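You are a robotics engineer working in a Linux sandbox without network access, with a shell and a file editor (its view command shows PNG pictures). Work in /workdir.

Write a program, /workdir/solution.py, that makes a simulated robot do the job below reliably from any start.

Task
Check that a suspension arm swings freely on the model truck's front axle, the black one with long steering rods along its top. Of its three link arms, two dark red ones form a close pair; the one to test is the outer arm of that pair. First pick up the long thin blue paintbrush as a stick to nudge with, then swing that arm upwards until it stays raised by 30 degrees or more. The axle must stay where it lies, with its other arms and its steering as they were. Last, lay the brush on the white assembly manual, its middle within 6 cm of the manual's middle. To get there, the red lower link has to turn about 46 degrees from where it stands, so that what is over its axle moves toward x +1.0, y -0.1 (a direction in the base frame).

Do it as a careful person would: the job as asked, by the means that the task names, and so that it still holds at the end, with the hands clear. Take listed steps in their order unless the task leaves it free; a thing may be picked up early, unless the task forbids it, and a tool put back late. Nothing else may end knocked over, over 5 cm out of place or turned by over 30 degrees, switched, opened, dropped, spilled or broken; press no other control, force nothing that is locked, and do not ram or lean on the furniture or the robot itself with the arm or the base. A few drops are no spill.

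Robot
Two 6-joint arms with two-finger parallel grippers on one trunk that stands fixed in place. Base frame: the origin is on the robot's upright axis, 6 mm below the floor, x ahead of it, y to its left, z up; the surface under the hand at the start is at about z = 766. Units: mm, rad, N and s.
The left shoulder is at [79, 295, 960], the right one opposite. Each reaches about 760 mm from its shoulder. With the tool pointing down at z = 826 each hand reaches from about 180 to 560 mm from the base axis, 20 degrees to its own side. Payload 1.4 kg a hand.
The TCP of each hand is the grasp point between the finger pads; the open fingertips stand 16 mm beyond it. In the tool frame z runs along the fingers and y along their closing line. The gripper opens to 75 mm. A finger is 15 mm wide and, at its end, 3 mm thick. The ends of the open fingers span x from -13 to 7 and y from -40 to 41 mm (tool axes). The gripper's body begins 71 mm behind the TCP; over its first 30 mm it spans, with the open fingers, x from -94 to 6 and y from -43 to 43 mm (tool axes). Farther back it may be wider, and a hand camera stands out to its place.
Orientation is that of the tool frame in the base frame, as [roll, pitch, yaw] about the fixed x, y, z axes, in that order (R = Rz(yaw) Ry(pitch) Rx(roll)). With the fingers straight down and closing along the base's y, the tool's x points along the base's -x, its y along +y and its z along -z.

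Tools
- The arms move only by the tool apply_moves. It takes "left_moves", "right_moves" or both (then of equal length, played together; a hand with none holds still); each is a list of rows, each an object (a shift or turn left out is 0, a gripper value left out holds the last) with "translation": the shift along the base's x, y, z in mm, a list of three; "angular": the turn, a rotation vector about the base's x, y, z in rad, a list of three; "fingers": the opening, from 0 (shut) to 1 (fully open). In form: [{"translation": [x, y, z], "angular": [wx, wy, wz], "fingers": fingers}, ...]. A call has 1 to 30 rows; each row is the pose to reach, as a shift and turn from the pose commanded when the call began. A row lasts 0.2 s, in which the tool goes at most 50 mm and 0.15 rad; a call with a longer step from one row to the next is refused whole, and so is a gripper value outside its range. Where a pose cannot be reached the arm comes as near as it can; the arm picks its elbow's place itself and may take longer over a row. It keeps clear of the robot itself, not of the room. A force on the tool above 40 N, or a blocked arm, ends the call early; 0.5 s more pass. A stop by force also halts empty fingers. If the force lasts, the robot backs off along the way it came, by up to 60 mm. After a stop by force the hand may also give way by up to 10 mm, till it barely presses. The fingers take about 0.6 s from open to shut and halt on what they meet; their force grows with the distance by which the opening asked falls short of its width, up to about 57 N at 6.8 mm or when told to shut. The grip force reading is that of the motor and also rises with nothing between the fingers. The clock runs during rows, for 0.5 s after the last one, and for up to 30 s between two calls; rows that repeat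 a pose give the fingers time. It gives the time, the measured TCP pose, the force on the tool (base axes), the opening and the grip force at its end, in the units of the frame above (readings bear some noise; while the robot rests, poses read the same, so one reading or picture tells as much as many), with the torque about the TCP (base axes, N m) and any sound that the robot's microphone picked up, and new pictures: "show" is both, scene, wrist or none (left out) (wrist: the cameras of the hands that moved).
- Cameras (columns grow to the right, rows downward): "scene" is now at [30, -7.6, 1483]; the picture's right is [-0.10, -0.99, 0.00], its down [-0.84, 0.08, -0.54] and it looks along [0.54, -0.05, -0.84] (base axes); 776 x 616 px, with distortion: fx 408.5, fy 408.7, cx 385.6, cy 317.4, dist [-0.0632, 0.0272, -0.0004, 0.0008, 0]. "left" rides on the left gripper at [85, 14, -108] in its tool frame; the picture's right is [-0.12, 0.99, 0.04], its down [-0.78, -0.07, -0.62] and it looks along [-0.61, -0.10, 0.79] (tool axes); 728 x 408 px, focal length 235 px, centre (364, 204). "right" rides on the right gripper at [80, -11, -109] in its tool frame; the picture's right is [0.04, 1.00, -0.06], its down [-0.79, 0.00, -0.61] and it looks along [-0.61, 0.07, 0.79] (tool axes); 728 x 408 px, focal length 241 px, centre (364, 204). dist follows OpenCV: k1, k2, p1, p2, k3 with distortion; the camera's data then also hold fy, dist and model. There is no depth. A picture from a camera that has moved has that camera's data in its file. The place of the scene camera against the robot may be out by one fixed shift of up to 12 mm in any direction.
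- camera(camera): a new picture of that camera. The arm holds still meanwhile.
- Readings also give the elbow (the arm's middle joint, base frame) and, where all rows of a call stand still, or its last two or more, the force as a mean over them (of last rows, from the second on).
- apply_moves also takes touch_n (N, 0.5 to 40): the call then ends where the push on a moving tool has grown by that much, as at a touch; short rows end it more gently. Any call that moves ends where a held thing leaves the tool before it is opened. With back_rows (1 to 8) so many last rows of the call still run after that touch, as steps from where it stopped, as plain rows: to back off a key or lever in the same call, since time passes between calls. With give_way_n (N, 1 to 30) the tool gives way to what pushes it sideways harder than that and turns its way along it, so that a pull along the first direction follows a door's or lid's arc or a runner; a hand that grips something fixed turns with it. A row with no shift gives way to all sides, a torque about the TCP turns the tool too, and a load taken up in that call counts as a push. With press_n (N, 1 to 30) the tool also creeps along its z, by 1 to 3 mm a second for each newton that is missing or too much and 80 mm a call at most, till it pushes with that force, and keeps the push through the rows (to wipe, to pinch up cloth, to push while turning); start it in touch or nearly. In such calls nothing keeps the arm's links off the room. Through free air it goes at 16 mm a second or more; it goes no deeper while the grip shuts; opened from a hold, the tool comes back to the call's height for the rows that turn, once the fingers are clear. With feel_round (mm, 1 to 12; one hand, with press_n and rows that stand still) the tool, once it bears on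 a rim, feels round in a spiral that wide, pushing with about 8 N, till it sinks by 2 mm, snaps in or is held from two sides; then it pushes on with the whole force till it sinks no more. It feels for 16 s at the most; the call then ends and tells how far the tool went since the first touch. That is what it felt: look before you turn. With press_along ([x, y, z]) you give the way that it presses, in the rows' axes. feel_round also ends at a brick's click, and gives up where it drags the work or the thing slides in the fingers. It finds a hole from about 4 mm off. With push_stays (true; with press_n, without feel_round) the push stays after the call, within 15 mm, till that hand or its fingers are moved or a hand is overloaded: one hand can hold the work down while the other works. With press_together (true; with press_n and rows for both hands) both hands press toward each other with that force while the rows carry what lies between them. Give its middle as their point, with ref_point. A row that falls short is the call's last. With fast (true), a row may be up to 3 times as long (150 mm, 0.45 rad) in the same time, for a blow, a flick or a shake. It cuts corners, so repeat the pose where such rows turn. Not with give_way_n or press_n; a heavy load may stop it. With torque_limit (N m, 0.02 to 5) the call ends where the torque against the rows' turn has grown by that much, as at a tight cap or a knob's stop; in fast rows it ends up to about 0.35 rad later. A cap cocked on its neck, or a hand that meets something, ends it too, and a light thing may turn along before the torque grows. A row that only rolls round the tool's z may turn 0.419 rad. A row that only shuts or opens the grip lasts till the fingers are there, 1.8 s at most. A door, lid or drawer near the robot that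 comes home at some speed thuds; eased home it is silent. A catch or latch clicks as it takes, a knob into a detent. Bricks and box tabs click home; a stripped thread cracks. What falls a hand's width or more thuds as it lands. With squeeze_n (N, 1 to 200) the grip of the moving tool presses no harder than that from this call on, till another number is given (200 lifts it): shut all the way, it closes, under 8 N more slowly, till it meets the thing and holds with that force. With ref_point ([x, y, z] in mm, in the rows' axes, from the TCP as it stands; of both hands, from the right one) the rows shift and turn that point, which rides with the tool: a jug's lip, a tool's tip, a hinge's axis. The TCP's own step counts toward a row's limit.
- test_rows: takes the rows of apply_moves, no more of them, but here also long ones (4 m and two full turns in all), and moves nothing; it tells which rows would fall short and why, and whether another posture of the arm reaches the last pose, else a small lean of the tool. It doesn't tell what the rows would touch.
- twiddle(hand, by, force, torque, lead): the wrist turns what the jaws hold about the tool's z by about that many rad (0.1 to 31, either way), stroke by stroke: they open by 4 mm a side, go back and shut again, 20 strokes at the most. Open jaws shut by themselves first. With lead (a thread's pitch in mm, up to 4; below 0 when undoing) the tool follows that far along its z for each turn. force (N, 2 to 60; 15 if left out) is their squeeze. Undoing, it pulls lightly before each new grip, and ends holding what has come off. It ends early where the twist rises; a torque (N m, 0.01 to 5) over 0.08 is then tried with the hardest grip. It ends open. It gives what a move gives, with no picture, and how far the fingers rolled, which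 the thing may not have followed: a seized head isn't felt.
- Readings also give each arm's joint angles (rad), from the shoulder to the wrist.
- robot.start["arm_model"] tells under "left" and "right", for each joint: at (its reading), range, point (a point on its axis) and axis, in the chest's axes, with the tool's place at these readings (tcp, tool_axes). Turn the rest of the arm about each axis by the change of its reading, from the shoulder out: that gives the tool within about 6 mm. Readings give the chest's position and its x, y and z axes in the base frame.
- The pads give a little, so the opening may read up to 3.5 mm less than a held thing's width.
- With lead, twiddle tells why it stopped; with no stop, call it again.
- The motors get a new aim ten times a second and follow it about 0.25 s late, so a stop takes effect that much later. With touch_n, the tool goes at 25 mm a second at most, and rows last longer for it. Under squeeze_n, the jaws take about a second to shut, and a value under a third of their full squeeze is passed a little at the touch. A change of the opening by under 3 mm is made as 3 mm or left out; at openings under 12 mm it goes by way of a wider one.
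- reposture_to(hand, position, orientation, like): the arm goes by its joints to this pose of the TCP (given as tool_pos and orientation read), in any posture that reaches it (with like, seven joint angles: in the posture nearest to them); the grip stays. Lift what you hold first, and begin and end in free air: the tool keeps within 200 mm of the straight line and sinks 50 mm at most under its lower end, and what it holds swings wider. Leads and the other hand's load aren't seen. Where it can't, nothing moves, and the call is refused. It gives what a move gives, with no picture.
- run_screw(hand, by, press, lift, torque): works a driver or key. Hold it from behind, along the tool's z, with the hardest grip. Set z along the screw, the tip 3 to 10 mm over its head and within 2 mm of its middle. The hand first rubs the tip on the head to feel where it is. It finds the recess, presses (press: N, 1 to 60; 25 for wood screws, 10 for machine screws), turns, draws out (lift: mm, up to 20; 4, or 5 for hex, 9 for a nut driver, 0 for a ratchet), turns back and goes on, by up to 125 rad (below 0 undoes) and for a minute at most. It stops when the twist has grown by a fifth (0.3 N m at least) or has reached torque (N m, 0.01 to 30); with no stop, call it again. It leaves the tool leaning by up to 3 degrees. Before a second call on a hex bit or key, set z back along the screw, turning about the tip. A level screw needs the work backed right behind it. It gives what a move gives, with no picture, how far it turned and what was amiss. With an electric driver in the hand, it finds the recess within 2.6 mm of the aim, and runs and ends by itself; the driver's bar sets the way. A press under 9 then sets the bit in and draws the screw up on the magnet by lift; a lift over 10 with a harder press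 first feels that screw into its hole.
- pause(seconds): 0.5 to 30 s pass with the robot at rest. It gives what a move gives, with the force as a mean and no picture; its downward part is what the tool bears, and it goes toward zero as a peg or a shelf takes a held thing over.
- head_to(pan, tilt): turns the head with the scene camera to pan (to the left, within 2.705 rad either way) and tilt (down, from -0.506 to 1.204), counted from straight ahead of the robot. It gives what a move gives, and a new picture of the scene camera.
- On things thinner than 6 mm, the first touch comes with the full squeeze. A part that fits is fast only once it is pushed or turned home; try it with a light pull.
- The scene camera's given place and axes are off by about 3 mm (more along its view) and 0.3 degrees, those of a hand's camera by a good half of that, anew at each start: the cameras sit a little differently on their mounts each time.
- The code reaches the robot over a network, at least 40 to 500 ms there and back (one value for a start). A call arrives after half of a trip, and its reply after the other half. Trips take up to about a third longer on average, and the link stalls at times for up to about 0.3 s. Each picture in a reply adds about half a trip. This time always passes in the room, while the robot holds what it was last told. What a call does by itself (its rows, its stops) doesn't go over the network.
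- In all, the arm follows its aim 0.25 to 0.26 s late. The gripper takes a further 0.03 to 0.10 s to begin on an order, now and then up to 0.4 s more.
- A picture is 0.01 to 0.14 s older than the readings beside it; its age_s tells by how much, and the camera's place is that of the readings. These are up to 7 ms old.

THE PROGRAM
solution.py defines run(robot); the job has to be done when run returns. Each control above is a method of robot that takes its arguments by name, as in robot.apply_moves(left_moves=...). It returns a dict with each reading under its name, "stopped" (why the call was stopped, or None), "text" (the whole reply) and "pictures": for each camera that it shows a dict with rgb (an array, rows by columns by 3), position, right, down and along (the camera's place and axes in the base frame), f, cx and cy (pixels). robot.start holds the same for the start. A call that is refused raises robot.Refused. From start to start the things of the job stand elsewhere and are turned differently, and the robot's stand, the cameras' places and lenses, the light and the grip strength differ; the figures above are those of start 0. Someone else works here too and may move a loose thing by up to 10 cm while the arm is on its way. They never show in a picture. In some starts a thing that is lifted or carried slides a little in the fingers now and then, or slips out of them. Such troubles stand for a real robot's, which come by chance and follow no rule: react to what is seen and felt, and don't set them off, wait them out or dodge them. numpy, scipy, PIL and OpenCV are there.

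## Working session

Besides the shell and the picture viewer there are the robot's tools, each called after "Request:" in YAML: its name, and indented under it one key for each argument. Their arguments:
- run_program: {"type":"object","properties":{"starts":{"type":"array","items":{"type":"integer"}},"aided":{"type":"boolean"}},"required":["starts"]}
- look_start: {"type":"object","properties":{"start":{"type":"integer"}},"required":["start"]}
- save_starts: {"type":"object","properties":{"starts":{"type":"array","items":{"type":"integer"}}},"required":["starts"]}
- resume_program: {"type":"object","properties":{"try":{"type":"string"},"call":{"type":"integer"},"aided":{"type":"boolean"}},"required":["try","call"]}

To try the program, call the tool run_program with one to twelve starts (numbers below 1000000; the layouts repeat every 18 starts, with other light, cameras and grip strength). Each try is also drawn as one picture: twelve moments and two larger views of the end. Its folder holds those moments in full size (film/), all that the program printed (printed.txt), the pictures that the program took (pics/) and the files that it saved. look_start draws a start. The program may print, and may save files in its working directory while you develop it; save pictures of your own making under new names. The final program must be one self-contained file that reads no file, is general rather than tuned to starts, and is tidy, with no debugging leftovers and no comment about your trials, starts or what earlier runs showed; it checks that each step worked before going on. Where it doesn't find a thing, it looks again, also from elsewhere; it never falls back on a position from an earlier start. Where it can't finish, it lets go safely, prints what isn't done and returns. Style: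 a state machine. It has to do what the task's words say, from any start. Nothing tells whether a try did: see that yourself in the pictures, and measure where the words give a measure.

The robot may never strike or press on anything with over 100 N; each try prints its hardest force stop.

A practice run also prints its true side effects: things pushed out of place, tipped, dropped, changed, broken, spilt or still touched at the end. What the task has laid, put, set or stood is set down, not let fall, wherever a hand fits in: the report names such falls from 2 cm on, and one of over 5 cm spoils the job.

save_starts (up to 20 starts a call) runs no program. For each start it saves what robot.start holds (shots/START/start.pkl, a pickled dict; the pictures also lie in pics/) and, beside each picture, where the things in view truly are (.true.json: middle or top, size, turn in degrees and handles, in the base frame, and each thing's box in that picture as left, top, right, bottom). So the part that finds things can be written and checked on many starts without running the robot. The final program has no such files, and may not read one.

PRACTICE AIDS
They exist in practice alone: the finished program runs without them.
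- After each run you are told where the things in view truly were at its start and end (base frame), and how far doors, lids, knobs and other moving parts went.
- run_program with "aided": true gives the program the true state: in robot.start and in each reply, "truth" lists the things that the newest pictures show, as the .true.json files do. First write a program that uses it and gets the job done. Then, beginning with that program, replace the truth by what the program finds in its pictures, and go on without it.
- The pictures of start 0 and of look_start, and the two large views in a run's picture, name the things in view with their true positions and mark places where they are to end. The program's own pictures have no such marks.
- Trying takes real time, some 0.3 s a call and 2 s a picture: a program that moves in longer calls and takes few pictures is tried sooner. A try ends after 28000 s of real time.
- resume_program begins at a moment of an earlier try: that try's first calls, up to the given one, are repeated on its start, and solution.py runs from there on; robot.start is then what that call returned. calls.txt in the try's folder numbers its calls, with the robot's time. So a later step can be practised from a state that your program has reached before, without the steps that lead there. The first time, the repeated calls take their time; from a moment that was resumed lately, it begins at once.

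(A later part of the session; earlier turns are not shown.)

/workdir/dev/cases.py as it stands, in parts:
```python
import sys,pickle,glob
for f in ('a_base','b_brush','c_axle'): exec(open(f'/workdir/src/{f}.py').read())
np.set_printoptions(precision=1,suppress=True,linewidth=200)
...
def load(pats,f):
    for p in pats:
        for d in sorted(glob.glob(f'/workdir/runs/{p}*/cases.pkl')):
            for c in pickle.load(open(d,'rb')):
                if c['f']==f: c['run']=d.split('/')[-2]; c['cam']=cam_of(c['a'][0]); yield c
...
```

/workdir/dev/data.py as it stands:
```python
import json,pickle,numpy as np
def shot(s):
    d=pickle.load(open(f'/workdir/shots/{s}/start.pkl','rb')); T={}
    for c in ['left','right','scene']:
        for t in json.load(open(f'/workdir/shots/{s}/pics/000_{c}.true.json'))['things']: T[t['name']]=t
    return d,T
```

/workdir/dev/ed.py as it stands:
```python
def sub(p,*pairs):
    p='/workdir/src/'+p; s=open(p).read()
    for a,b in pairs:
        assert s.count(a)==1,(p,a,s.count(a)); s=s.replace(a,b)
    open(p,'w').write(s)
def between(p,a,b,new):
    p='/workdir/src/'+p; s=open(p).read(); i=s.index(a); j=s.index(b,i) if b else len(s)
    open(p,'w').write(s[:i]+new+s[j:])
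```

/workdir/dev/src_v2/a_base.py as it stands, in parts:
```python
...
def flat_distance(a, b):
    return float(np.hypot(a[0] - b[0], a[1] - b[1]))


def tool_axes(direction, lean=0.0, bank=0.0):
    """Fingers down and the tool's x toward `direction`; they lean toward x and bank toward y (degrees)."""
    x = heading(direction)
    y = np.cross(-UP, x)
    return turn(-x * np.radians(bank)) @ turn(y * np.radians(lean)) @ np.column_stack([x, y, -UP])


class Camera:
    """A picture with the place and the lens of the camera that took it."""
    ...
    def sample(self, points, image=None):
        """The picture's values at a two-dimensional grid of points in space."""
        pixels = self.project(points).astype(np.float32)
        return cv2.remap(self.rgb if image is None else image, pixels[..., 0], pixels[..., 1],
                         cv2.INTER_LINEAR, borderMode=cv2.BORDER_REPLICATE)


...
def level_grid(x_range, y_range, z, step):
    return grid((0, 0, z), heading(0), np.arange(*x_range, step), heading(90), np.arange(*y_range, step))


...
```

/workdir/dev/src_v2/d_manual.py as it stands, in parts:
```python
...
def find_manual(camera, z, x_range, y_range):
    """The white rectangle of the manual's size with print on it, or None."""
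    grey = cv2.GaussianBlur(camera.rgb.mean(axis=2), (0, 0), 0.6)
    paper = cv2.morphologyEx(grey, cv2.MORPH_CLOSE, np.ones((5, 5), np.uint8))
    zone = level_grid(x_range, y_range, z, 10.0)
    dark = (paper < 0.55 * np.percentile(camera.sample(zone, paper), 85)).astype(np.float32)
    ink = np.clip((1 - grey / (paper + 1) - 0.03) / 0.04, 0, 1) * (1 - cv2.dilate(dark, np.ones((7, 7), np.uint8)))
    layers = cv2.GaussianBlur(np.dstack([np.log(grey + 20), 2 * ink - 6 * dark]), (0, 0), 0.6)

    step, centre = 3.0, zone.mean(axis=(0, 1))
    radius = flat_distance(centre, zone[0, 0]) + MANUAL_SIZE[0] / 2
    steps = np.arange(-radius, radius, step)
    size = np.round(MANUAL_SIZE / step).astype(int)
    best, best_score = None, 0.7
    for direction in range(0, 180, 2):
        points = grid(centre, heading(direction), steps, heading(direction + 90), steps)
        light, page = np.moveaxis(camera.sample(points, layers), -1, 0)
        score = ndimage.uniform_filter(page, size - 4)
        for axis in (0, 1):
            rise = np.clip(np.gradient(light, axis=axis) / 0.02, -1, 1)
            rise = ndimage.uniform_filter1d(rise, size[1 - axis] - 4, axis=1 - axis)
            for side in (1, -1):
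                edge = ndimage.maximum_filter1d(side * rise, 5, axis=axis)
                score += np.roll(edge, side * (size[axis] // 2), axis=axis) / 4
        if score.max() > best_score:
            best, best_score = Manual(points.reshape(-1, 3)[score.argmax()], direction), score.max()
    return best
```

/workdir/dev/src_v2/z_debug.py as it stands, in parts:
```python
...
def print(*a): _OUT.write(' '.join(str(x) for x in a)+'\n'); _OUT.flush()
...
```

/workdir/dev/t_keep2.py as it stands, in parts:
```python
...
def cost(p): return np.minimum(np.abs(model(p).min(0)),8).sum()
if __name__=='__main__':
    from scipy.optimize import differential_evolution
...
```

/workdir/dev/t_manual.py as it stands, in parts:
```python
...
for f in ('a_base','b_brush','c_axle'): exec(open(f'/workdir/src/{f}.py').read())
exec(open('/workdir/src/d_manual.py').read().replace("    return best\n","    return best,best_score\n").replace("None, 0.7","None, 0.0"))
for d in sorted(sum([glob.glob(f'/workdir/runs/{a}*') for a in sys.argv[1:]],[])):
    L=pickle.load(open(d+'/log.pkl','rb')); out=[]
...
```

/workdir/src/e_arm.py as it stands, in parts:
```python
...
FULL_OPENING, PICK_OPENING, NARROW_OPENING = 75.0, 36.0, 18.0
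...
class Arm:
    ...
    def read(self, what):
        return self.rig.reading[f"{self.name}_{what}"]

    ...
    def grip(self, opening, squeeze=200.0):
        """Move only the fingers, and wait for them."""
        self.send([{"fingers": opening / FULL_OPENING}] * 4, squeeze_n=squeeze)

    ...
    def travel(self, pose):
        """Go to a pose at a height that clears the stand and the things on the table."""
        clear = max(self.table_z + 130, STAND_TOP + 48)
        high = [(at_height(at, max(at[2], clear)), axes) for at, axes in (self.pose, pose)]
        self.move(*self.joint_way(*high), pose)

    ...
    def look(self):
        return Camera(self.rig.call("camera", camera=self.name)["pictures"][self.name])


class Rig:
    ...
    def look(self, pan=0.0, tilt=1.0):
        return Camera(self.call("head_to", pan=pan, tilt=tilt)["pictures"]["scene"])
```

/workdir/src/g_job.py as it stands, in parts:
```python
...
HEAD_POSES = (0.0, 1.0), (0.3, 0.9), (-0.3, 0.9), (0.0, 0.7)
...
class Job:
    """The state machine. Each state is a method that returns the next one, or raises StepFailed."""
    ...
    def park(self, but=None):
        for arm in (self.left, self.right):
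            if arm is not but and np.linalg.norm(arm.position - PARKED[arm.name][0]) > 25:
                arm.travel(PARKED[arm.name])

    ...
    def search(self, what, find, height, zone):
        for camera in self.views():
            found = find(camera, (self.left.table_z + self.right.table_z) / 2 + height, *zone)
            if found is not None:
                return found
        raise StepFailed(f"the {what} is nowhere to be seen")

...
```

Request:
save_starts:
  starts: [220,221,222,223,224,225,226,227,228,229,230,231,232,233,234,235,236,237,238,239]

```text
shots/220: start.pkl, pics/000_scene.true.json, pics/000_right.true.json, pics/000_left.true.json
shots/221: start.pkl, pics/000_scene.true.json, pics/000_right.true.json, pics/000_left.true.json
shots/222: start.pkl, pics/000_scene.true.json, pics/000_right.true.json, pics/000_left.true.json
shots/223: start.pkl, pics/000_scene.true.json, pics/000_right.true.json, pics/000_left.true.json
shots/224: start.pkl, pics/000_scene.true.json, pics/000_right.true.json, pics/000_left.true.json
shots/225: start.pkl, pics/000_scene.true.json, pics/000_right.true.json, pics/000_left.true.json
shots/226: start.pkl, pics/000_scene.true.json, pics/000_right.true.json, pics/000_left.true.json
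shots/227: start.pkl, pics/000_scene.true.json, pics/000_right.true.json, pics/000_left.true.json
shots/228: start.pkl, pics/000_scene.true.json, pics/000_right.true.json, pics/000_left.true.json
shots/229: start.pkl, pics/000_scene.true.json, pics/000_right.true.json, pics/000_left.true.json
shots/230: start.pkl, pics/000_scene.true.json, pics/000_right.true.json, pics/000_left.true.json
shots/231: start.pkl, pics/000_scene.true.json, pics/000_right.true.json, pics/000_left.true.json
shots/232: start.pkl, pics/000_scene.true.json, pics/000_right.true.json, pics/000_left.true.json
shots/233: start.pkl, pics/000_scene.true.json, pics/000_right.true.json, pics/000_left.true.json
shots/234: start.pkl, pics/000_scene.true.json, pics/000_right.true.json, pics/000_left.true.json
shots/235: start.pkl, pics/000_scene.true.json, pics/000_right.true.json, pics/000_left.true.json
shots/236: start.pkl, pics/000_scene.true.json, pics/000_right.true.json, pics/000_left.true.json
shots/237: start.pkl, pics/000_scene.true.json, pics/000_right.true.json, pics/000_left.true.json
shots/238: start.pkl, pics/000_scene.true.json, pics/000_right.true.json, pics/000_left.true.json
shots/239: start.pkl, pics/000_scene.true.json, pics/000_right.true.json, pics/000_left.true.json
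```

Request:
save_starts:
  starts: [240,241,242,243,244,245,246,247,248,249,250,251,252,253,254,255,256,257,258,259]

```text
shots/240: start.pkl, pics/000_scene.true.json, pics/000_right.true.json, pics/000_left.true.json
shots/241: start.pkl, pics/000_scene.true.json, pics/000_right.true.json, pics/000_left.true.json
shots/242: start.pkl, pics/000_scene.true.json, pics/000_right.true.json, pics/000_left.true.json
shots/243: start.pkl, pics/000_scene.true.json, pics/000_right.true.json, pics/000_left.true.json
shots/244: start.pkl, pics/000_scene.true.json, pics/000_right.true.json, pics/000_left.true.json
shots/245: start.pkl, pics/000_scene.true.json, pics/000_right.true.json, pics/000_left.true.json
shots/246: start.pkl, pics/000_scene.true.json, pics/000_right.true.json, pics/000_left.true.json
shots/247: start.pkl, pics/000_scene.true.json, pics/000_right.true.json, pics/000_left.true.json
shots/248: start.pkl, pics/000_scene.true.json, pics/000_right.true.json, pics/000_left.true.json
shots/249: start.pkl, pics/000_scene.true.json, pics/000_right.true.json, pics/000_left.true.json
shots/250: start.pkl, pics/000_scene.true.json, pics/000_right.true.json, pics/000_left.true.json
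shots/251: start.pkl, pics/000_scene.true.json, pics/000_right.true.json, pics/000_left.true.json
shots/252: start.pkl, pics/000_scene.true.json, pics/000_right.true.json, pics/000_left.true.json
shots/253: start.pkl, pics/000_scene.true.json, pics/000_right.true.json, pics/000_left.true.json
shots/254: start.pkl, pics/000_scene.true.json, pics/000_right.true.json, pics/000_left.true.json
shots/255: start.pkl, pics/000_scene.true.json, pics/000_right.true.json, pics/000_left.true.json
shots/256: start.pkl, pics/000_scene.true.json, pics/000_right.true.json, pics/000_left.true.json
shots/257: start.pkl, pics/000_scene.true.json, pics/000_right.true.json, pics/000_left.true.json
shots/258: start.pkl, pics/000_scene.true.json, pics/000_right.true.json, pics/000_left.true.json
shots/259: start.pkl, pics/000_scene.true.json, pics/000_right.true.json, pics/000_left.true.json
```

```bash
cd /workdir && cat > dev/expo.py <<'E'
import glob,numpy as np,os
from PIL import Image
rows=[]
for p in glob.glob('/workdir/shots/*/pics/000_scene.png')+glob.glob('/workdir/runs/*/pics/000_scene.png'):
    n=p.split('/')[3]; s=int(n.split('start')[-1])
    a=np.asarray(Image.open(p).convert('RGB')).astype(float)
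    rows.append((s,(a.min(axis=2)>=250).mean(),a.mean(),np.percentile(a.mean(axis=2),90)))
rows=sorted(set(rows),key=lambda r:-r[1])
print(len(rows))
seen=set()
for r in rows:
    if r[0] in seen: continue
    seen.add(r[0]); print('%d(L%d) %.3f %.0f %.0f'%(r[0],r[0]%18,*r[1:]),end=' | ')
E
python dev/expo.py
```

```text
186
122(L14) 0.116 101 254 | 36(L0) 0.106 103 253 | 240(L6) 0.090 99 250 | 1018(L10) 0.084 86 239 | 91(L1) 0.068 88 244 | 251(L17) 0.068 89 204 | 11(L11) 0.063 89 219 | 77(L5) 0.059 99 211 | 51(L15) 0.059 84 242 | 250(L16) 0.058 91 211 | 225(L9) 0.058 75 212 | 83(L11) 0.057 88 220 | 245(L11) 0.055 78 230 | 241(L7) 0.055 90 220 | 30(L12) 0.053 85 243 | 19(L1) 0.053 88 221 | 112(L4) 0.049 97 235 | 25(L7) 0.047 96 212 | 206(L8) 0.046 97 211 | 2(L2) 0.045 84 223 | 257(L5) 0.041 78 207 | 32(L14) 0.041 80 219 | 258(L6) 0.040 90 224 | 41(L5) 0.037 91 187 | 115(L7) 0.037 92 215 | 205(L7) 0.037 85 214 | 213(L15) 0.035 93 202 | 73(L1) 0.034 82 183 | 35(L17) 0.033 91 211 | 244(L10) 0.033 74 219 | 96(L6) 0.032 93 211 | 1027(L1) 0.031 79 222 | 27(L9) 0.031 78 213 | 21(L3) 0.029 92 205 | 81(L9) 0.029 80 195 | 34(L16) 0.029 79 205 | 228(L12) 0.028 98 208 | 1(L1) 0.027 80 212 | 1012(L4) 0.027 81 211 | 74(L2) 0.026 91 215 | 53(L17) 0.026 80 209 | 1003(L13) 0.024 85 219 | 201(L3) 0.024 80 189 | 220(L4) 0.024 78 195 | 5(L5) 0.024 77 204 | 101(L11) 0.024 78 212 | 210(L12) 0.024 80 194 | 56(L2) 0.023 85 218 | 110(L2) 0.023 93 215 | 249(L15) 0.022 85 199 | 46(L10) 0.021 98 234 | 230(L14) 0.020 82 198 | 215(L17) 0.020 78 197 | 87(L15) 0.020 86 221 | 248(L14) 0.020 82 221 | 13(L13) 0.019 88 215 | 33(L15) 0.018 79 219 | 72(L0) 0.018 87 202 | 16(L16) 0.017 86 215 | 221(L5) 0.017 84 225 | 1010(L2) 0.016 79 199 | 89(L17) 0.016 75 226 | 10(L10) 0.016 86 220 | 1001(L11) 0.016 85 207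 | 85(L13) 0.015 87 219 | 42(L6) 0.014 82 202 | 88(L16) 0.014 85 208 | 1032(L6) 0.014 86 188 | 80(L8) 0.014 86 215 | 214(L16) 0.013 79 184 | 15(L15) 0.013 81 214 | 242(L8) 0.013 88 227 | 26(L8) 0.013 80 238 | 1006(L16) 0.012 84 197 | 254(L2) 0.009 88 212 | 1022(L14) 0.009 85 223 | 233(L17) 0.009 77 208 | 54(L0) 0.009 82 180 | 0(L0) 0.009 76 210 | 238(L4) 0.009 85 191 | 226(L10) 0.008 85 199 | 14(L14) 0.007 83 213 | 1004(L14) 0.007 73 209 | 246(L12) 0.007 78 212 | 229(L13) 0.007 85 202 | 4(L4) 0.006 77 189 | 84(L12) 0.006 74 198 | 1023(L15) 0.006 72 200 | 237(L3) 0.005 90 208 | 218(L2) 0.005 85 206 | 1034(L8) 0.005 82 202 | 1024(L16) 0.005 82 176 | 6(L6) 0.005 73 172 | 234(L0) 0.004 72 208 | 1014(L6) 0.004 80 217 | 1031(L5) 0.004 80 181 | 209(L11) 0.004 74 200 | 1017(L9) 0.003 80 196 | 49(L13) 0.003 86 213 | 1007(L17) 0.003 88 195 | 256(L4) 0.003 78 205 | 200(L2) 0.003 81 220 | 243(L9) 0.002 67 177 | 212(L14) 0.002 81 179 | 1035(L9) 0.002 82 203 | 37(L1) 0.002 80 208 | 204(L6) 0.002 90 228 | 1025(L17) 0.001 66 183 | 1005(L15) 0.001 71 170 | 236(L2) 0.001 82 205 | 1002(L12) 0.001 87 225 | 47(L11) 0.001 97 226 | 55(L1) 0.001 86 216 | 48(L12) 0.001 83 213 | 18(L0) 0.000 67 174 | 259(L7) 0.000 87 221 | 1013(L5) 0.000 64 195 | 252(L0) 0.000 74 180 | 1026(L0) 0.000 71 173 | 239(L5) 0.000 79 186 | 57(L3) 0.000 69 204 | 202(L4) 0.000 76 161 | 224(L8) 0.000 82 186 | 8(L8) 0.000 79 207 | 43(L7) 0.000 74 184 | 255(L3) 0.000 79 193 | 222(L6) 0.000 71 198 | 1008(L0) 0.000 66 145 | 235(L1) 0.000 84 190 | 24(L6) 0.000 79 237 | 9(L9) 0.000 76 209 | 20(L2) 0.000 84 188 | 1029(L3) 0.000 77 217 | 207(L9) 0.000 75 184 | 79(L7) 0.000 78 194 | 1009(L1) 0.000 74 165 | 7(L7) 0.000 82 189 | 28(L10) 0.000 67 171 | 1020(L12) 0.000 82 197 | 52(L16) 0.000 61 152 | 22(L4) 0.000 71 215 | 44(L8) 0.000 61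 157 | 247(L13) 0.000 74 176 | 232(L16) 0.000 72 184 | 40(L4) 0.000 72 164 | 76(L4) 0.000 74 206 | 82(L10) 0.000 72 189 | 211(L13) 0.000 71 195 | 223(L7) 0.000 74 187 | 1030(L4) 0.000 64 174 | 203(L5) 0.000 72 150 | 1028(L2) 0.000 78 193 | 1000(L10) 0.000 67 173 | 1015(L7) 0.000 78 184 | 29(L11) 0.000 80 177 | 1021(L13) 0.000 75 208 | 23(L5) 0.000 71 162 | 1033(L7) 0.000 74 176 | 1016(L8) 0.000 92 181 | 75(L3) 0.000 68 152 | 12(L12) 0.000 77 167 | 1011(L3) 0.000 76 197 | 86(L14) 0.000 71 156 | 45(L9) 0.000 72 190 | 231(L15) 0.000 73 173 | 39(L3) 0.000 79 187 | 1019(L11) 0.000 76 198 | 38(L2) 0.000 83 175 | 253(L1) 0.000 73 187 | 17(L17) 0.000 72 180 | 118(L10) 0.000 82 175 | 216(L0) 0.000 78 201 | 50(L14) 0.000 70 183 | 78(L6) 0.000 75 196 | 90(L0) 0.000 66 194 | 227(L11) 0.000 73 170 | 3(L3) 0.000 78 173 | 208(L10) 0.000 72 164 | 217(L1) 0.000 77 192 | 219(L3) 0.000 68 153 | 31(L13) 0.000 80 203 | 
```

```bash
cd /workdir && cat dev/mk.sh dev/y_few.py dev/final.sh; cat > dev/y_views.py <<'E'

def run(robot):
    j=Job(robot); j.park(); j.scene=j.rig.look(*HEAD_POSES[0])
    for head in [(0.3,0.9),(-0.3,0.9),(0.0,0.7),(-0.5,1.0),(-0.4,1.2)]: j.rig.look(*head)
    a=j.right; a.grip(FULL_OPENING)
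    for p,d,l in [((380,-250,930),180,0),((400,-250,1000),180,0),((400,-250,960),180,-25),((380,-250,1040),180,-20)]:
        try:
            a.travel((np.array(p,float),tool_axes(d,l))); a.look()
        except StepFailed as e: print(e)
E
bash dev/mk.sh src/f_nudge.py src/g_job.py dev/y_views.py
```

```text
cd /workdir; cat src/a_base.py src/b_brush.py $(ls src/c_*.py src/d_*.py 2>/dev/null) src/e_arm.py "$@" src/z_debug.py > solution.py

MOST_FAILURES=3
cd /workdir; cat src/a_base.py src/b_brush.py src/c_axle.py src/d_manual.py src/e_arm.py src/f_nudge.py src/g_job.py | python -c "
import sys,re
s=sys.stdin.read()
s=re.sub(r'\n+(# -{20,})',r'\n\n\n\1',s)
open('solution.py','w').write(s.rstrip()+'\n')"
python - <<'PY'
import ast,re,collections
s=open('/workdir/solution.py').read(); t=ast.parse(s)
W=collections.Counter(re.findall(r'[A-Za-z_]\w*',s))
names=set()
for n in ast.walk(t):
    if isinstance(n,(ast.FunctionDef,ast.ClassDef)): names.add(n.name)
    elif isinstance(n,ast.Name) and isinstance(n.ctx,ast.Store): names.add(n.id)
    elif isinstance(n,ast.Attribute) and isinstance(n.ctx,ast.Store): names.add(n.attr)
    elif isinstance(n,ast.alias): names.add(n.asname or n.name)
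    elif isinstance(n,ast.arg): names.add(n.arg)
print('used once:',[n for n in names if W[n]<2])
for f in ast.walk(t):
    if isinstance(f,ast.FunctionDef):
        st={n.id for n in ast.walk(f) if isinstance(n,ast.Name) and isinstance(n.ctx,ast.Store)}|{a.arg for a in f.args.args}
        ld={n.id for n in ast.walk(f) if isinstance(n,ast.Name) and isinstance(n.ctx,ast.Load)}
        u=st-ld-{'_','self','cls'}
        if u: print('unused in',f.name,u)
print('lines',s.count('\n'),'long',[i+1 for i,l in enumerate(s.split('\n')) if len(l)>120])
print([l for l in s.split('\n') if re.search(r'truth|open\(|pickle|trial|debug|earlier',l)])
PY
```

Request:
run_program:
  starts: [122,36,240]
  aided: true

```text
start 122: the program ran to its end; ended at 27 s after 17 calls; force stops 0; side effects: none; picture: runs/043_start122/film.png
truly, at the start (base frame, mm): grease brush middle [238.0, -77.0, 762.0], turned -99.0 degrees; red lower link middle [498.0, 266.0, 765.0], turned to -0.8 degrees (shut 0.0, open 53.0); assembly manual middle [473.0, -259.0, 760.0], turned -89.0 degrees; front lower link middle [499.0, 204.0, 772.0], turned to -0.6 degrees (shut 0.0, open 45.0); loop strap length middle [554.0, 8.0, 809.0], turned to -0.0 degrees (shut 0.0, open 75.0); red upper link middle [500.0, 240.0, 775.0], turned to -0.6 degrees (shut 0.0, open 55.0); loop strap length middle [552.0, 11.0, 800.0], turned to -0.1 degrees (shut 0.0, open 75.0); link bracket middle [527.0, 6.0, 762.0], turned -40.0 degrees; servo lead middle [511.0, 66.0, 762.0]; loop strap length middle [550.0, 11.0, 790.0], turned to -0.1 degrees (shut 0.0, open 75.0); loop strap length middle [550.0, 11.0, 777.0], turned to -0.0 degrees (shut 0.0, open 75.0); manual page middle [473.0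, -259.0, 763.0], its own corners [[332.0, -155.0, 764.0], [337.0, -370.0, 763.0], [615.0, -363.0, 763.0], [610.0, -149.0, 764.0]], 100% lying open; drag link middle [565.0, 197.0, 807.0], turned to 0.4 degrees (shut 0.0, open -70.0); hook strap length middle [598.0, -20.0, 820.0], turned to -0.0 degrees (shut 0.0, open 75.0); hook strap length middle [591.0, -18.0, 803.0], turned to -0.0 degrees (shut 0.0, open 75.0); tie rod middle [570.0, 216.0, 801.0], turned to -0.0 degrees (shut 0.0, open 33.0)
truly, at the end (base frame, mm): grease brush middle [238.0, -77.0, 762.0], turned -99.0 degrees; red lower link middle [498.0, 266.0, 765.0], turned to -0.8 degrees (shut 0.0, open 53.0); assembly manual middle [473.0, -259.0, 760.0], turned -89.0 degrees; upper case spine middle [467.0, 447.0, 765.0], turned to 0.2 degrees (shut 0.0, open 100.0); manual page middle [473.0, -259.0, 763.0], its own corners [[332.0, -155.0, 764.0], [337.0, -370.0, 763.0], [615.0, -363.0, 763.0], [610.0, -149.0, 764.0]], 100% lying open; bit handle middle [492.0, 426.0, 774.0], turned 130.0 degrees; tool case middle [510.0, 397.0, 767.0], turned -50.0 degrees; tool case lid middle [511.0, 394.0, 762.0], turned to 0.2 degrees (shut 0.0, open 100.0); hex bit middle [526.0, 419.0, 770.0], turned 130.0 degrees; hex bit middle [533.0, 410.0, 770.0], turned 130.0 degrees; hex bit middle [541.0, 402.0, 770.0], turned 130.0 degrees; hex bit middle [547.0, 392.0, 770.0], turned 130.0 degrees; hex bit middle [555.0, 384.0, 770.0], turned 130.0 degrees; hex bit middle [563.0, 375.0, 770.0], turned 130.0 degrees; servo horn middle [560.0, -475.0, 800.0], turned to 25.0 degrees (shut 0.0, open 90.0); red upper link middle [500.0, 240.0, 775.0], turned to -0.6 degrees (shut 0.0, open 55.0)
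truly, parts that move: red lower link turns from 0 (shut) to 53 (open) degrees: -0.8 at the start, -0.8 to -0.8 on the way, -0.8 at the end; front lower link turns from 0 (shut) to 45 (open) degrees: -0.6 at the start, -0.6 to -0.6 on the way, -0.6 at the end; loop strap length turns from 0 (shut) to 75 (open) degrees: -0 at the start, -0 to -0 on the way, -0 at the end; red upper link turns from 0 (shut) to 55 (open) degrees: -0.6 at the start, -0.6 to -0.6 on the way, -0.6 at the end; loop strap length turns from 0 (shut) to 75 (open) degrees: -0.1 at the start, -0.1 to -0.1 on the way, -0.1 at the end; loop strap length turns from 0 (shut) to 75 (open) degrees: -0.1 at the start, -0.1 to -0.1 on the way, -0.1 at the end; loop strap length turns from 0 (shut) to 75 (open) degrees: -0 at the start, -0 to -0 on the way, -0 at the end; drag link turns from 0 (shut) to -70 (open) degrees: 0.4 at the start, 0.4 to 0.4 on the way, 0.4 at the end

start 36: the program ran to its end; ended at 25 s after 17 calls; force stops 0; side effects: none; picture: runs/043_start36/film.png
truly, at the start (base frame, mm): grease brush middle [238.0, -121.0, 771.0], turned -77.0 degrees; red lower link middle [504.0, 266.0, 774.0], turned to -0.8 degrees (shut 0.0, open 53.0); assembly manual middle [487.0, -194.0, 769.0], turned -97.0 degrees; link bracket middle [495.0, -40.0, 771.0], turned 5.0 degrees; manual page middle [487.0, -194.0, 772.0], its own corners [[362.0, -71.0, 773.0], [336.0, -284.0, 772.0], [612.0, -318.0, 772.0], [638.0, -104.0, 773.0]], 100% lying open; front lower link middle [503.0, 204.0, 781.0], turned to -0.6 degrees (shut 0.0, open 45.0); red upper link middle [505.0, 241.0, 784.0], turned to -0.6 degrees (shut 0.0, open 55.0); drag link middle [569.0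, 197.0, 815.0], turned to 0.4 degrees (shut 0.0, open -70.0); loop strap length middle [557.0, 2.0, 823.0], turned to -0.0 degrees (shut 0.0, open 75.0); loop strap length middle [555.0, 8.0, 818.0], turned to -0.0 degrees (shut 0.0, open 75.0); tie rod middle [574.0, 215.0, 810.0], turned to -0.0 degrees (shut 0.0, open 33.0); loop strap length middle [553.0, 11.0, 809.0], turned to -0.1 degrees (shut 0.0, open 75.0); loop strap length middle [552.0, 11.0, 798.0], turned to -0.1 degrees (shut 0.0, open 75.0); front axle middle [562.0, 218.0, 784.0], turned 84.0 degrees; left steering knuckle middle [559.0, 132.0, 787.0], turned to 0.0 degrees (shut 0.0, open 32.0); loop strap length middle [551.0, 11.0, 786.0], turned to -0.0 degrees (shut 0.0, open 75.0)
truly, at the end (base frame, mm): grease brush middle [238.0, -121.0, 771.0], turned -77.0 degrees; red lower link middle [504.0, 266.0, 774.0], turned to -0.8 degrees (shut 0.0, open 53.0); assembly manual middle [487.0, -194.0, 769.0], turned -97.0 degrees; manual page middle [487.0, -194.0, 772.0], its own corners [[362.0, -71.0, 773.0], [336.0, -284.0, 772.0], [612.0, -318.0, 772.0], [638.0, -104.0, 773.0]], 100% lying open; link bracket middle [495.0, -40.0, 771.0], turned 5.0 degrees; servo horn middle [563.0, -476.0, 809.0], turned to 25.0 degrees (shut 0.0, open 90.0); hook strap middle [605.0, -24.0, 845.0], turned to -0.0 degrees (shut 0.0, open 75.0); red upper link middle [505.0, 241.0, 784.0], turned to -0.6 degrees (shut 0.0, open 55.0); loop strap length middle [557.0, 2.0, 823.0], turned to -0.0 degrees (shut 0.0, open 75.0); hook strap length middle [599.0, -21.0, 829.0], turned to -0.0 degrees (shut 0.0, open 75.0); spare servo middle [554.0, -476.0, 785.0], turned -36.0 degrees; loop strap length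 middle [555.0, 8.0, 818.0], turned to -0.0 degrees (shut 0.0, open 75.0); hook strap length middle [592.0, -18.0, 812.0], turned to -0.0 degrees (shut 0.0, open 75.0); loop strap length middle [553.0, 11.0, 809.0], turned to -0.1 degrees (shut 0.0, open 75.0); right steering knuckle middle [576.0, 303.0, 787.0], turned to 0.0 degrees (shut 0.0, open 32.0); tool case middle [608.0, 431.0, 776.0], turned -99.0 degrees
truly, parts that move: red lower link turns from 0 (shut) to 53 (open) degrees: -0.8 at the start, -0.8 to -0.8 on the way, -0.8 at the end; front lower link turns from 0 (shut) to 45 (open) degrees: -0.6 at the start, -0.6 to -0.6 on the way, -0.6 at the end; red upper link turns from 0 (shut) to 55 (open) degrees: -0.6 at the start, -0.6 to -0.6 on the way, -0.6 at the end; drag link turns from 0 (shut) to -70 (open) degrees: 0.4 at the start, 0.4 to 0.4 on the way, 0.4 at the end; loop strap length turns from 0 (shut) to 75 (open) degrees: -0 at the start, -0 to -0 on the way, -0 at the end; loop strap length turns from 0 (shut) to 75 (open) degrees: -0 at the start, -0 to -0 on the way, -0 at the end; tie rod turns from 0 (shut) to 33 (open) degrees: -0 at the start, -0 to -0 on the way, -0 at the end; loop strap length turns from 0 (shut) to 75 (open) degrees: -0.1 at the start, -0.1 to -0.1 on the way, -0.1 at the end

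start 240: the program ran to its end; ended at 27 s after 17 calls; force stops 0; side effects: none; picture: runs/043_start240/film.png
truly, at the start (base frame, mm): grease brush middle [351.0, 73.0, 760.0], turned 26.0 degrees; red lower link middle [446.0, 369.0, 764.0], turned to -0.8 degrees (shut 0.0, open 53.0); assembly manual middle [582.0, -114.0, 758.0], turned -175.0 degrees; red upper link middle [453.0, 345.0, 773.0], turned to -0.6 degrees (shut 0.0, open 55.0); front lower link middle [459.0, 309.0, 770.0], turned to -0.6 degrees (shut 0.0, open 45.0); drag link middle [525.0, 316.0, 805.0], turned to 0.4 degrees (shut 0.0, open -70.0); tie rod middle [526.0, 335.0, 800.0], turned to -0.0 degrees (shut 0.0, open 33.0); front axle middle [514.0, 335.0, 774.0], turned 97.0 degrees; right steering knuckle middle [509.0, 421.0, 777.0], turned to 0.0 degrees (shut 0.0, open 32.0); servo plug middle [493.0, 234.0, 760.0], turned -9.0 degrees; left steering knuckle middle [529.0, 250.0, 777.0], turned to 0.0 degrees (shut 0.0, open 32.0); link bracket middle [492.0, 95.0, 761.0], turned 6.0 degrees; servo lead middle [497.0, 176.0, 760.0]; loop strap length middle [555.0, 123.0, 812.0], turned to -0.0 degrees (shut 0.0, open 75.0); loop strap length middle [552.0, 128.0, 807.0], turned to -0.0 degrees (shut 0.0, open 75.0); loop strap length middle [550.0, 130.0, 798.0], turned to -0.1 degrees (shut 0.0, open 75.0)
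truly, at the end (base frame, mm): grease brush middle [351.0, 73.0, 760.0], turned 26.0 degrees; red lower link middle [446.0, 369.0, 764.0], turned to -0.8 degrees (shut 0.0, open 53.0); assembly manual middle [582.0, -114.0, 758.0], turned -175.0 degrees; red upper link middle [453.0, 345.0, 773.0], turned to -0.6 degrees (shut 0.0, open 55.0); right steering knuckle middle [509.0, 421.0, 777.0], turned to 0.0 degrees (shut 0.0, open 32.0); front lower link middle [459.0, 309.0, 770.0], turned to -0.6 degrees (shut 0.0, open 45.0); tool case middle [497.0, 602.0, 765.0], turned -94.0 degrees; tool case lid middle [496.0, 600.0, 761.0], turned to 0.2 degrees (shut 0.0, open 100.0); hex bit middle [521.0, 549.0, 769.0], turned 86.0 degrees; hex bit middle [521.0, 560.0, 769.0], turned 86.0 degrees; tie rod middle [526.0, 335.0, 800.0], turned to -0.0 degrees (shut 0.0, open 33.0); hex bit middle [520.0, 572.0, 769.0], turned 86.0 degrees; drag link middle [525.0, 316.0, 805.0], turned to 0.4 degrees (shut 0.0, open -70.0); hex bit middle [523.0, 584.0, 769.0], turned 86.0 degrees; front axle middle [514.0, 335.0, 774.0], turned 97.0 degrees; hex bit middle [523.0, 595.0, 769.0], turned 86.0 degrees
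truly, parts that move: red lower link turns from 0 (shut) to 53 (open) degrees: -0.8 at the start, -0.8 to -0.8 on the way, -0.8 at the end; red upper link turns from 0 (shut) to 55 (open) degrees: -0.6 at the start, -0.6 to -0.6 on the way, -0.6 at the end; front lower link turns from 0 (shut) to 45 (open) degrees: -0.6 at the start, -0.6 to -0.6 on the way, -0.6 at the end; drag link turns from 0 (shut) to -70 (open) degrees: 0.4 at the start, 0.4 to 0.4 on the way, 0.4 at the end; tie rod turns from 0 (shut) to 33 (open) degrees: -0 at the start, -0 to -0 on the way, -0 at the end; right steering knuckle turns from 0 (shut) to 32 (open) degrees: 0 at the start, 0 to 0 on the way, 0 at the end; left steering knuckle turns from 0 (shut) to 32 (open) degrees: 0 at the start, 0 to 0 on the way, 0 at the end; loop strap length turns from 0 (shut) to 75 (open) degrees: -0 at the start, -0 to -0 on the way, -0 at the end
```

```bash
cd /workdir && cat > /tmp/m.py <<'E'
import pickle,numpy as np,cv2
rows=[]
for s in (122,36,240):
    L=pickle.load(open(f'/workdir/runs/043_start{s}/log.pkl','rb')); ims=[]
    for c,a,r in L[1:]:
        for n,p in (r.get('pictures') or {}).items(): ims.append(cv2.resize(np.asarray(p['rgb']),(388,260),interpolation=cv2.INTER_AREA))
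    print(len(ims),open(f'/workdir/runs/043_start{s}/out.txt').read().count('reach'))
    rows.append(np.hstack([ims[i] for i in (0,4,6,7,9)]))
cv2.imwrite('/tmp/v.png',np.vstack(rows)[...,::-1])
E
python /tmp/m.py
```

```text
10 0
10 0
10 0
```

View /tmp/v.png

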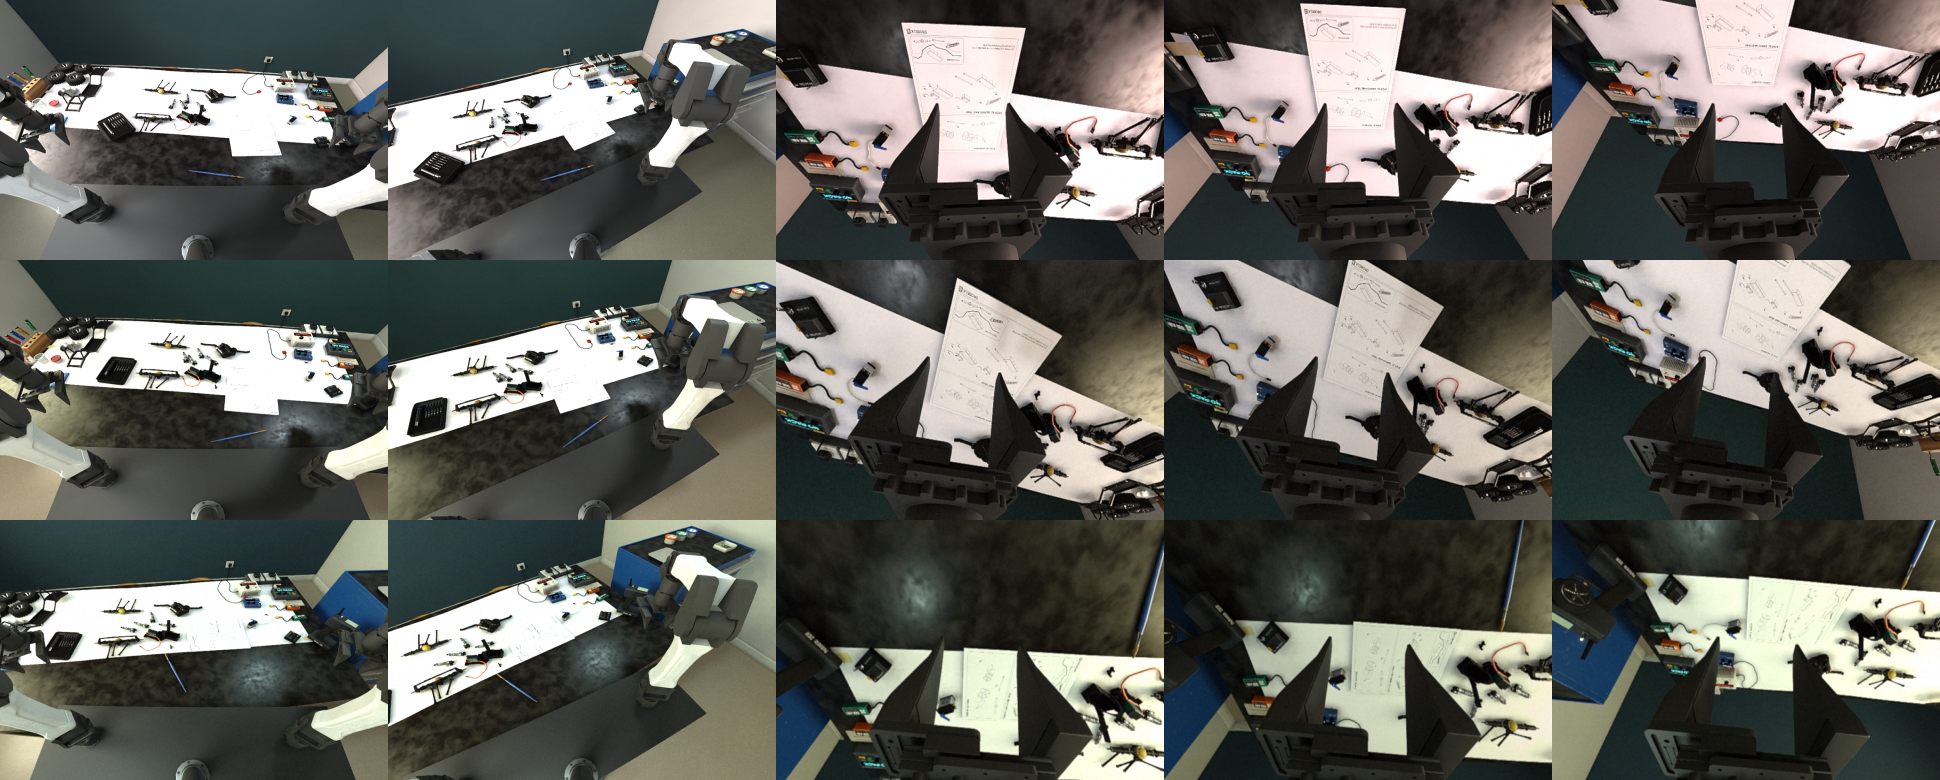

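```bash
cd /workdir && cat src/b_brush.py; cat > dev/mk_manual_cases.py <<'E'
import pickle,glob,json,numpy as np,sys
sys.path.insert(0,'/workdir/dev')
from data import shot
C=[]
for d in sorted(glob.glob('/workdir/shots/*')):
    s=int(d.split('/')[-1]); st,T=shot(s)
    if 'assembly manual' in T: C.append((f'shot{s}','scene',st['pictures']['scene'],T['assembly manual']))
for d in sorted(sum([glob.glob(f'/workdir/runs/{a}*') for a in ('019','020','021','022','032','033','039','043')],[])):
    try: L=pickle.load(open(d+'/log.pkl','rb'))
    except Exception: continue
    T=None; got=[]
    for i,(c,a,r) in enumerate(L):
        for t in r.get('truth') or []:
            if t['name']=='assembly manual': T=t
        if T and (c=='head_to' or ('043' in d and c=='camera')):
            n=list(r['pictures'])[0]; got.append((f'{d[14:]}#{i}',n,r['pictures'][n],T))
    C+=got if '043' in d else got[-2:]
pickle.dump(C,open('/workdir/dev/manual_cases.pkl','wb')); print(len(C))
c=np.array([t['centre'] for *_,t in C]); print(c.min(0),c.max(0),{tuple(t['size']) for *_,t in C})
E
python dev/mk_manual_cases.py
```

```text
# --------------------------------------------------------------------------- seeing the brush

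BRUSH_LENGTH = 225.0
HANDLE_LENGTH = 162.0          # the blue part, from its point to the ferrule
BRUSH_RADIUS = 4.7


@dataclass
class Brush:
    """A lying brush: the point of its handle and the way from there to the bristles."""
    point: np.ndarray
    along: np.ndarray

    @classmethod
    def centred(cls, middle, pointing):
        """The brush with its middle at a place and its point toward a direction (degrees)."""
        return cls(at_height(middle, 0) + heading(pointing) * BRUSH_LENGTH / 2, -heading(pointing))

    def at(self, distance):
        return self.point + self.along * distance

    def moved_out(self, by):
        """The same brush, so much farther from the robot."""
        return Brush(self.point + by * heading(0), self.along)

    @property
    def middle(self):
        return self.at(BRUSH_LENGTH / 2)


def blueness(rgb):
    return np.maximum(rgb[..., 2] - 0.8 * rgb[..., 0] - 0.4 * rgb[..., 1], 0.0)


def brownness(rgb):
    return rgb[..., 0] - 1.05 * rgb[..., 2]


def trace_brush(camera, middle, along, expected):
    """Follow a blue streak to its ends. Gives the brush and a score, or None if the streak is no brush."""
    steps, across = np.arange(-230.0, 230.0), np.arange(-14.0, 14.1, 0.5)
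    core = np.abs(across) < 7
    for _ in range(2):
        side = np.cross(UP, along)
        points = grid(middle, along, steps, side, across)
        rgb = camera.sample(points)
        in_view = camera.sees(points[:, len(across) // 2])
        blue, brown = [(np.maximum(v - np.percentile(v, 30, axis=1, keepdims=True), 0) * in_view[:, None])[:, core]
                       for v in (blueness(rgb), brownness(rgb))]
        peak = blue.max(axis=1)
        level = np.sort(peak)[-30]
        run = longest_run(peak > max(0.3 * level, 5.0), gap=12)
        if run is None or not 45 < run[1] - run[0] < 1.3 * HANDLE_LENGTH:
            return None
        body = slice(run[0], run[1] + 1)
        weight = np.maximum(blue[body] - 0.15 * level, 0) + 1e-6
        mass = weight.sum(axis=1)
        slope, offset = np.polyfit(steps[body], weight @ across[core] / mass, 1, w=np.sqrt(mass))
        middle, along = middle + side * offset, unit(along + side * slope)

    tuft = ndimage.uniform_filter1d(brown.max(axis=1), 15)
    before = tuft[(steps < steps[run[0]] - 30) & (steps > steps[run[0]] - 75)].max(initial=0)
    after = tuft[(steps > steps[run[1]] + 30) & (steps < steps[run[1]] + 75)].max(initial=0)
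    first, second = [half.mean() for half in np.array_split(mass, 2)]
    vote = (min(after, level) - min(before, level)) / level + 2 * (second - first) / (second + first)
    ends = middle + np.outer(steps[list(run)], along)
    tufted = max(before, after) > 0.4 * level
    if expected is not None:
        if flat_distance(ends.mean(axis=0), expected.middle) > 170 or abs(along @ expected.along) < 0.6:
            return None
        vote += 1.1 * np.sign(along @ expected.along)
    elif not tufted:
        if ends[:, 0].min() > STAND_FRONT + 100:
            return None
        vote -= 0.25 * np.sign(along[0])       # the stand may hide the bristles
    sign = 1 if vote > 0 else -1

    # The robot's own parts hide things from the picture's lower edge up, so the upper end is the one to trust.
    point, ferrule = run[::sign]
    starts = {point: steps[point], ferrule: steps[ferrule] - sign * HANDLE_LENGTH}
    upper, lower = np.array(run)[np.argsort(camera.project(ends)[:, 1])]
    if tufted and expected is None:
        start = starts[ferrule]
    elif in_view[max(upper - 3, 0):upper + 4].all():
        start = starts[upper]
    elif expected is not None:
        start = np.clip((expected.point - middle) @ along, *sorted(starts.values()))
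    else:
        start = starts[lower]
    colour = level + max(before, after)
    if colour < 18:
        return None
    return Brush(middle + along * start, along * sign), colour * min(run[1] - run[0], HANDLE_LENGTH)


def find_brush(camera, z, x_range, y_range, expected=None):
    """The brush as it lies with its axis at height z inside the given ranges, or None."""
    points = level_grid(x_range, y_range, z, 1.5)
    blue = ridges(cv2.GaussianBlur(blueness(camera.sample(points)), (0, 0), 0.8), 13, 13) * camera.sees(points)
    best, best_score = None, 0.0
    for threshold in (9, 20):
        for blob in blobs(blue > threshold, 50):
            middle, along, length, breadth = main_axis(points[blob], blue[blob])
            if 45 < length < 1.3 * HANDLE_LENGTH and breadth < 14:
                traced = trace_brush(camera, middle, along, expected)
                if traced and traced[1] > best_score:
                    best, best_score = traced
    return best


GRIP_POINT = np.array([-9.0, 0.0, 10.5])       # where the pads hold a brush taken off the table (tool frame)


def held_point(camera, slant):
    """The pixel of the handle's point, which should leave the fingers toward x, slanting toward z.

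    The camera is told in the tool frame. None if no thin blue end sticks out there.
    """
    along = slanting(slant)
    steps, across = np.arange(22.0, 125.0, 0.25), np.arange(-14.0, 14.1, 0.25)
    points = grid(GRIP_POINT, along, steps, np.array([0.0, 1.0, 0.0]), across)
    rgb = cv2.GaussianBlur(camera.sample(points), (0, 0), 2.0)
    blue = np.log((rgb[..., 2] + 25) / (rgb[..., 0] + 25))
    blue = (blue - np.maximum(np.median(blue, axis=1, keepdims=True), np.median(blue))) * camera.sees(points)
    level = np.median(blue[:100].max(axis=1))
    shown = blue.max(axis=1) > max(0.25 * level, 0.1)
    run = longest_run(shown, gap=48)
    if level < 0.15 or run is None or steps[run[0]] > 40 or steps[run[1]] < 38:
        return None
    body = slice(run[0], run[1] + 1)
    end = blue[body][shown[body]][-40:]
    if np.median((end > 0.5 * end.max(axis=1, keepdims=True)).sum(axis=1)) * 0.25 > 6.0:
        return None
    weight = np.maximum(blue[body] - 0.2 * level, 0) + 1e-6
    mass = weight.sum(axis=1)
    line = np.polyfit(steps[body], weight @ across / mass, 1, w=np.sqrt(mass))
    return camera.project(GRIP_POINT + along * steps[run[1]] + [0.0, np.polyval(line, steps[run[1]]), 0.0])

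221
[ 418. -293.  755.] [ 582. -114.  772.] {(216.0, 279.0, 6.0)}
```

```bash
cd /workdir && python - <<'E'
import sys; sys.path.insert(0,'dev')
from ed import sub
sub('src/d_manual.py',("""        if score.max() > best_score:
""","""        score *= np.all(np.abs(points - centre) <= zone[-1, -1] - centre + step, axis=-1)
        if score.max() > best_score:
"""))
E
cat > dev/t_manual2.py <<'E'
import pickle,sys,glob,time,numpy as np
from multiprocessing import Pool
for f in ('a_base','b_brush','c_axle'): exec(open(f'/workdir/src/{f}.py').read())
import re
cv2.setNumThreads(1)
exec(re.sub(r"None, (0\.\d+|[A-Z_]+)\n","None, -9\n",open('/workdir/src/d_manual.py').read().replace("    return best\n","    return best,best_score\n")))
C=pickle.load(open('/workdir/dev/manual_cases.pkl','rb'))
def one(a):
    i,level=a; name,n,p,T=C[i]; cam=Camera(p)
    g=cam.sample(level_grid((T['centre'][0]-60,T['centre'][0]+60),(T['centre'][1]-60,T['centre'][1]+60),765,5)).mean(axis=2); lv=np.median(g)
    if level: cam.rgb=np.clip(cam.rgb*level/lv,0,255).astype(np.float32)
    m,s=find_manual(cam,768,(330,680),(-400,0))
    return name,n,flat_distance(m.middle,T['centre']),(m.direction-T['yaw'])%180-90,s,lv
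if __name__=='__main__':
    pat=sys.argv[1]; idx=[i for i,c in enumerate(C) if re.search(pat,c[0])]
    if len(sys.argv)>3: idx=idx[::int(sys.argv[3])]
    for level in map(int,sys.argv[2].split(',')):
        with Pool(2) as P: R=P.map(one,[(i,level) for i in idx])
        good=[r for r in R if r[2]<25]; bad=[r for r in R if r[2]>=25]
        print('level',level,'n',len(R),'good scores',np.percentile([r[4] for r in good],[0,5,25,50,100]).round(2),'err',np.percentile([r[2] for r in good],[50,95,100]).round(0))
        for r in (R if pat.startswith('043') else bad): print('   %s %s err %.0f/%.0f s %.2f lv %.0f'%r)
E
time python dev/t_manual2.py 043 0; time python dev/t_manual2.py '^0[123]' 0,265,285 2
```

```text
level 0 n 30 good scores [0.77 0.79 0.87 0.93 1.02] err [ 9. 19. 22.]
   043_start122#3 scene err 510/-71 s 0.79 lv 255
   043_start122#4 scene err 505/-71 s 0.89 lv 255
   043_start122#5 scene err 510/-71 s 0.83 lv 255
   043_start122#6 scene err 508/-71 s 0.86 lv 255
   043_start122#7 scene err 510/-71 s 0.75 lv 255
   043_start122#8 scene err 401/89 s 0.68 lv 255
   043_start122#11 right err 505/61 s 0.74 lv 245
   043_start122#13 right err 13/-3 s 1.01 lv 245
   043_start122#15 right err 90/-1 s 0.70 lv 234
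   043_start122#17 right err 22/-3 s 0.77 lv 239
   043_start240#3 scene err 460/-51 s 0.89 lv 254
   043_start240#4 scene err 408/89 s 0.82 lv 254
   043_start240#5 scene err 461/-49 s 0.93 lv 254
   043_start240#6 scene err 459/-49 s 0.84 lv 254
   043_start240#7 scene err 462/-49 s 0.77 lv 254
   043_start240#8 scene err 473/35 s 0.80 lv 254
   043_start240#11 right err 107/-87 s 0.14 lv 36
   043_start240#13 right err 104/-85 s 0.51 lv 202
   043_start240#15 right err 9/-3 s 0.84 lv 240
   043_start240#17 right err 14/-5 s 0.90 lv 242
   043_start36#3 scene err 555/-69 s 0.81 lv 255
   043_start36#4 scene err 562/23 s 0.85 lv 255
   043_start36#5 scene err 527/29 s 0.79 lv 255
   043_start36#6 scene err 553/-69 s 0.80 lv 255
   043_start36#7 scene err 551/-69 s 0.74 lv 255
   043_start36#8 scene err 553/-69 s 0.76 lv 255
   043_start36#11 right err 540/61 s 0.65 lv 223
   043_start36#13 right err 8/-3 s 1.02 lv 204
   043_start36#15 right err 9/-3 s 0.93 lv 226
   043_start36#17 right err 9/-3 s 0.95 lv 228
level 0 n 37 good scores [0.91 1.01 1.16 1.26 1.36] err [11. 17. 18.]
   039_start122#373 scene err 508/-71 s 0.81 lv 255
level 265 n 37 good scores [0.9  0.97 1.1  1.17 1.26] err [10. 17. 18.]
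   019_start77#79 scene err 447/-65 s 0.87 lv 255
   019_start81#53 scene err 471/28 s 0.92 lv 249
   022_start81#90 scene err 478/26 s 0.90 lv 249
   039_start122#373 scene err 508/-71 s 0.80 lv 255
level 285 n 37 good scores [0.85 0.89 0.94 1.06 1.21] err [11. 16. 17.]
   019_start77#79 scene err 447/-65 s 0.90 lv 255
   019_start81#53 scene err 471/28 s 0.90 lv 249
   021_start91#77 scene err 571/-75 s 0.75 lv 255
   021_start96#73 scene err 455/-49 s 0.92 lv 254
   022_start81#90 scene err 478/26 s 0.88 lv 249
   039_start110#73 scene err 602/-55 s 0.92 lv 237
   039_start122#373 scene err 492/19 s 0.87 lv 255Traceback (most recent call last):
  File "<stdin>", line 3, in <module>
  File "/workdir/dev/ed.py", line 2, in sub
    p='/workdir/src/'+p; s=open(p).read()
                           ~~~~^^^
FileNotFoundError: [Errno 2] No such file or directory: '/workdir/src/src/d_manual.py'

real	0m9.148s
user	0m16.391s
sys	0m0.410s

real	0m32.604s
user	0m59.215s
sys	0m0.849s
```

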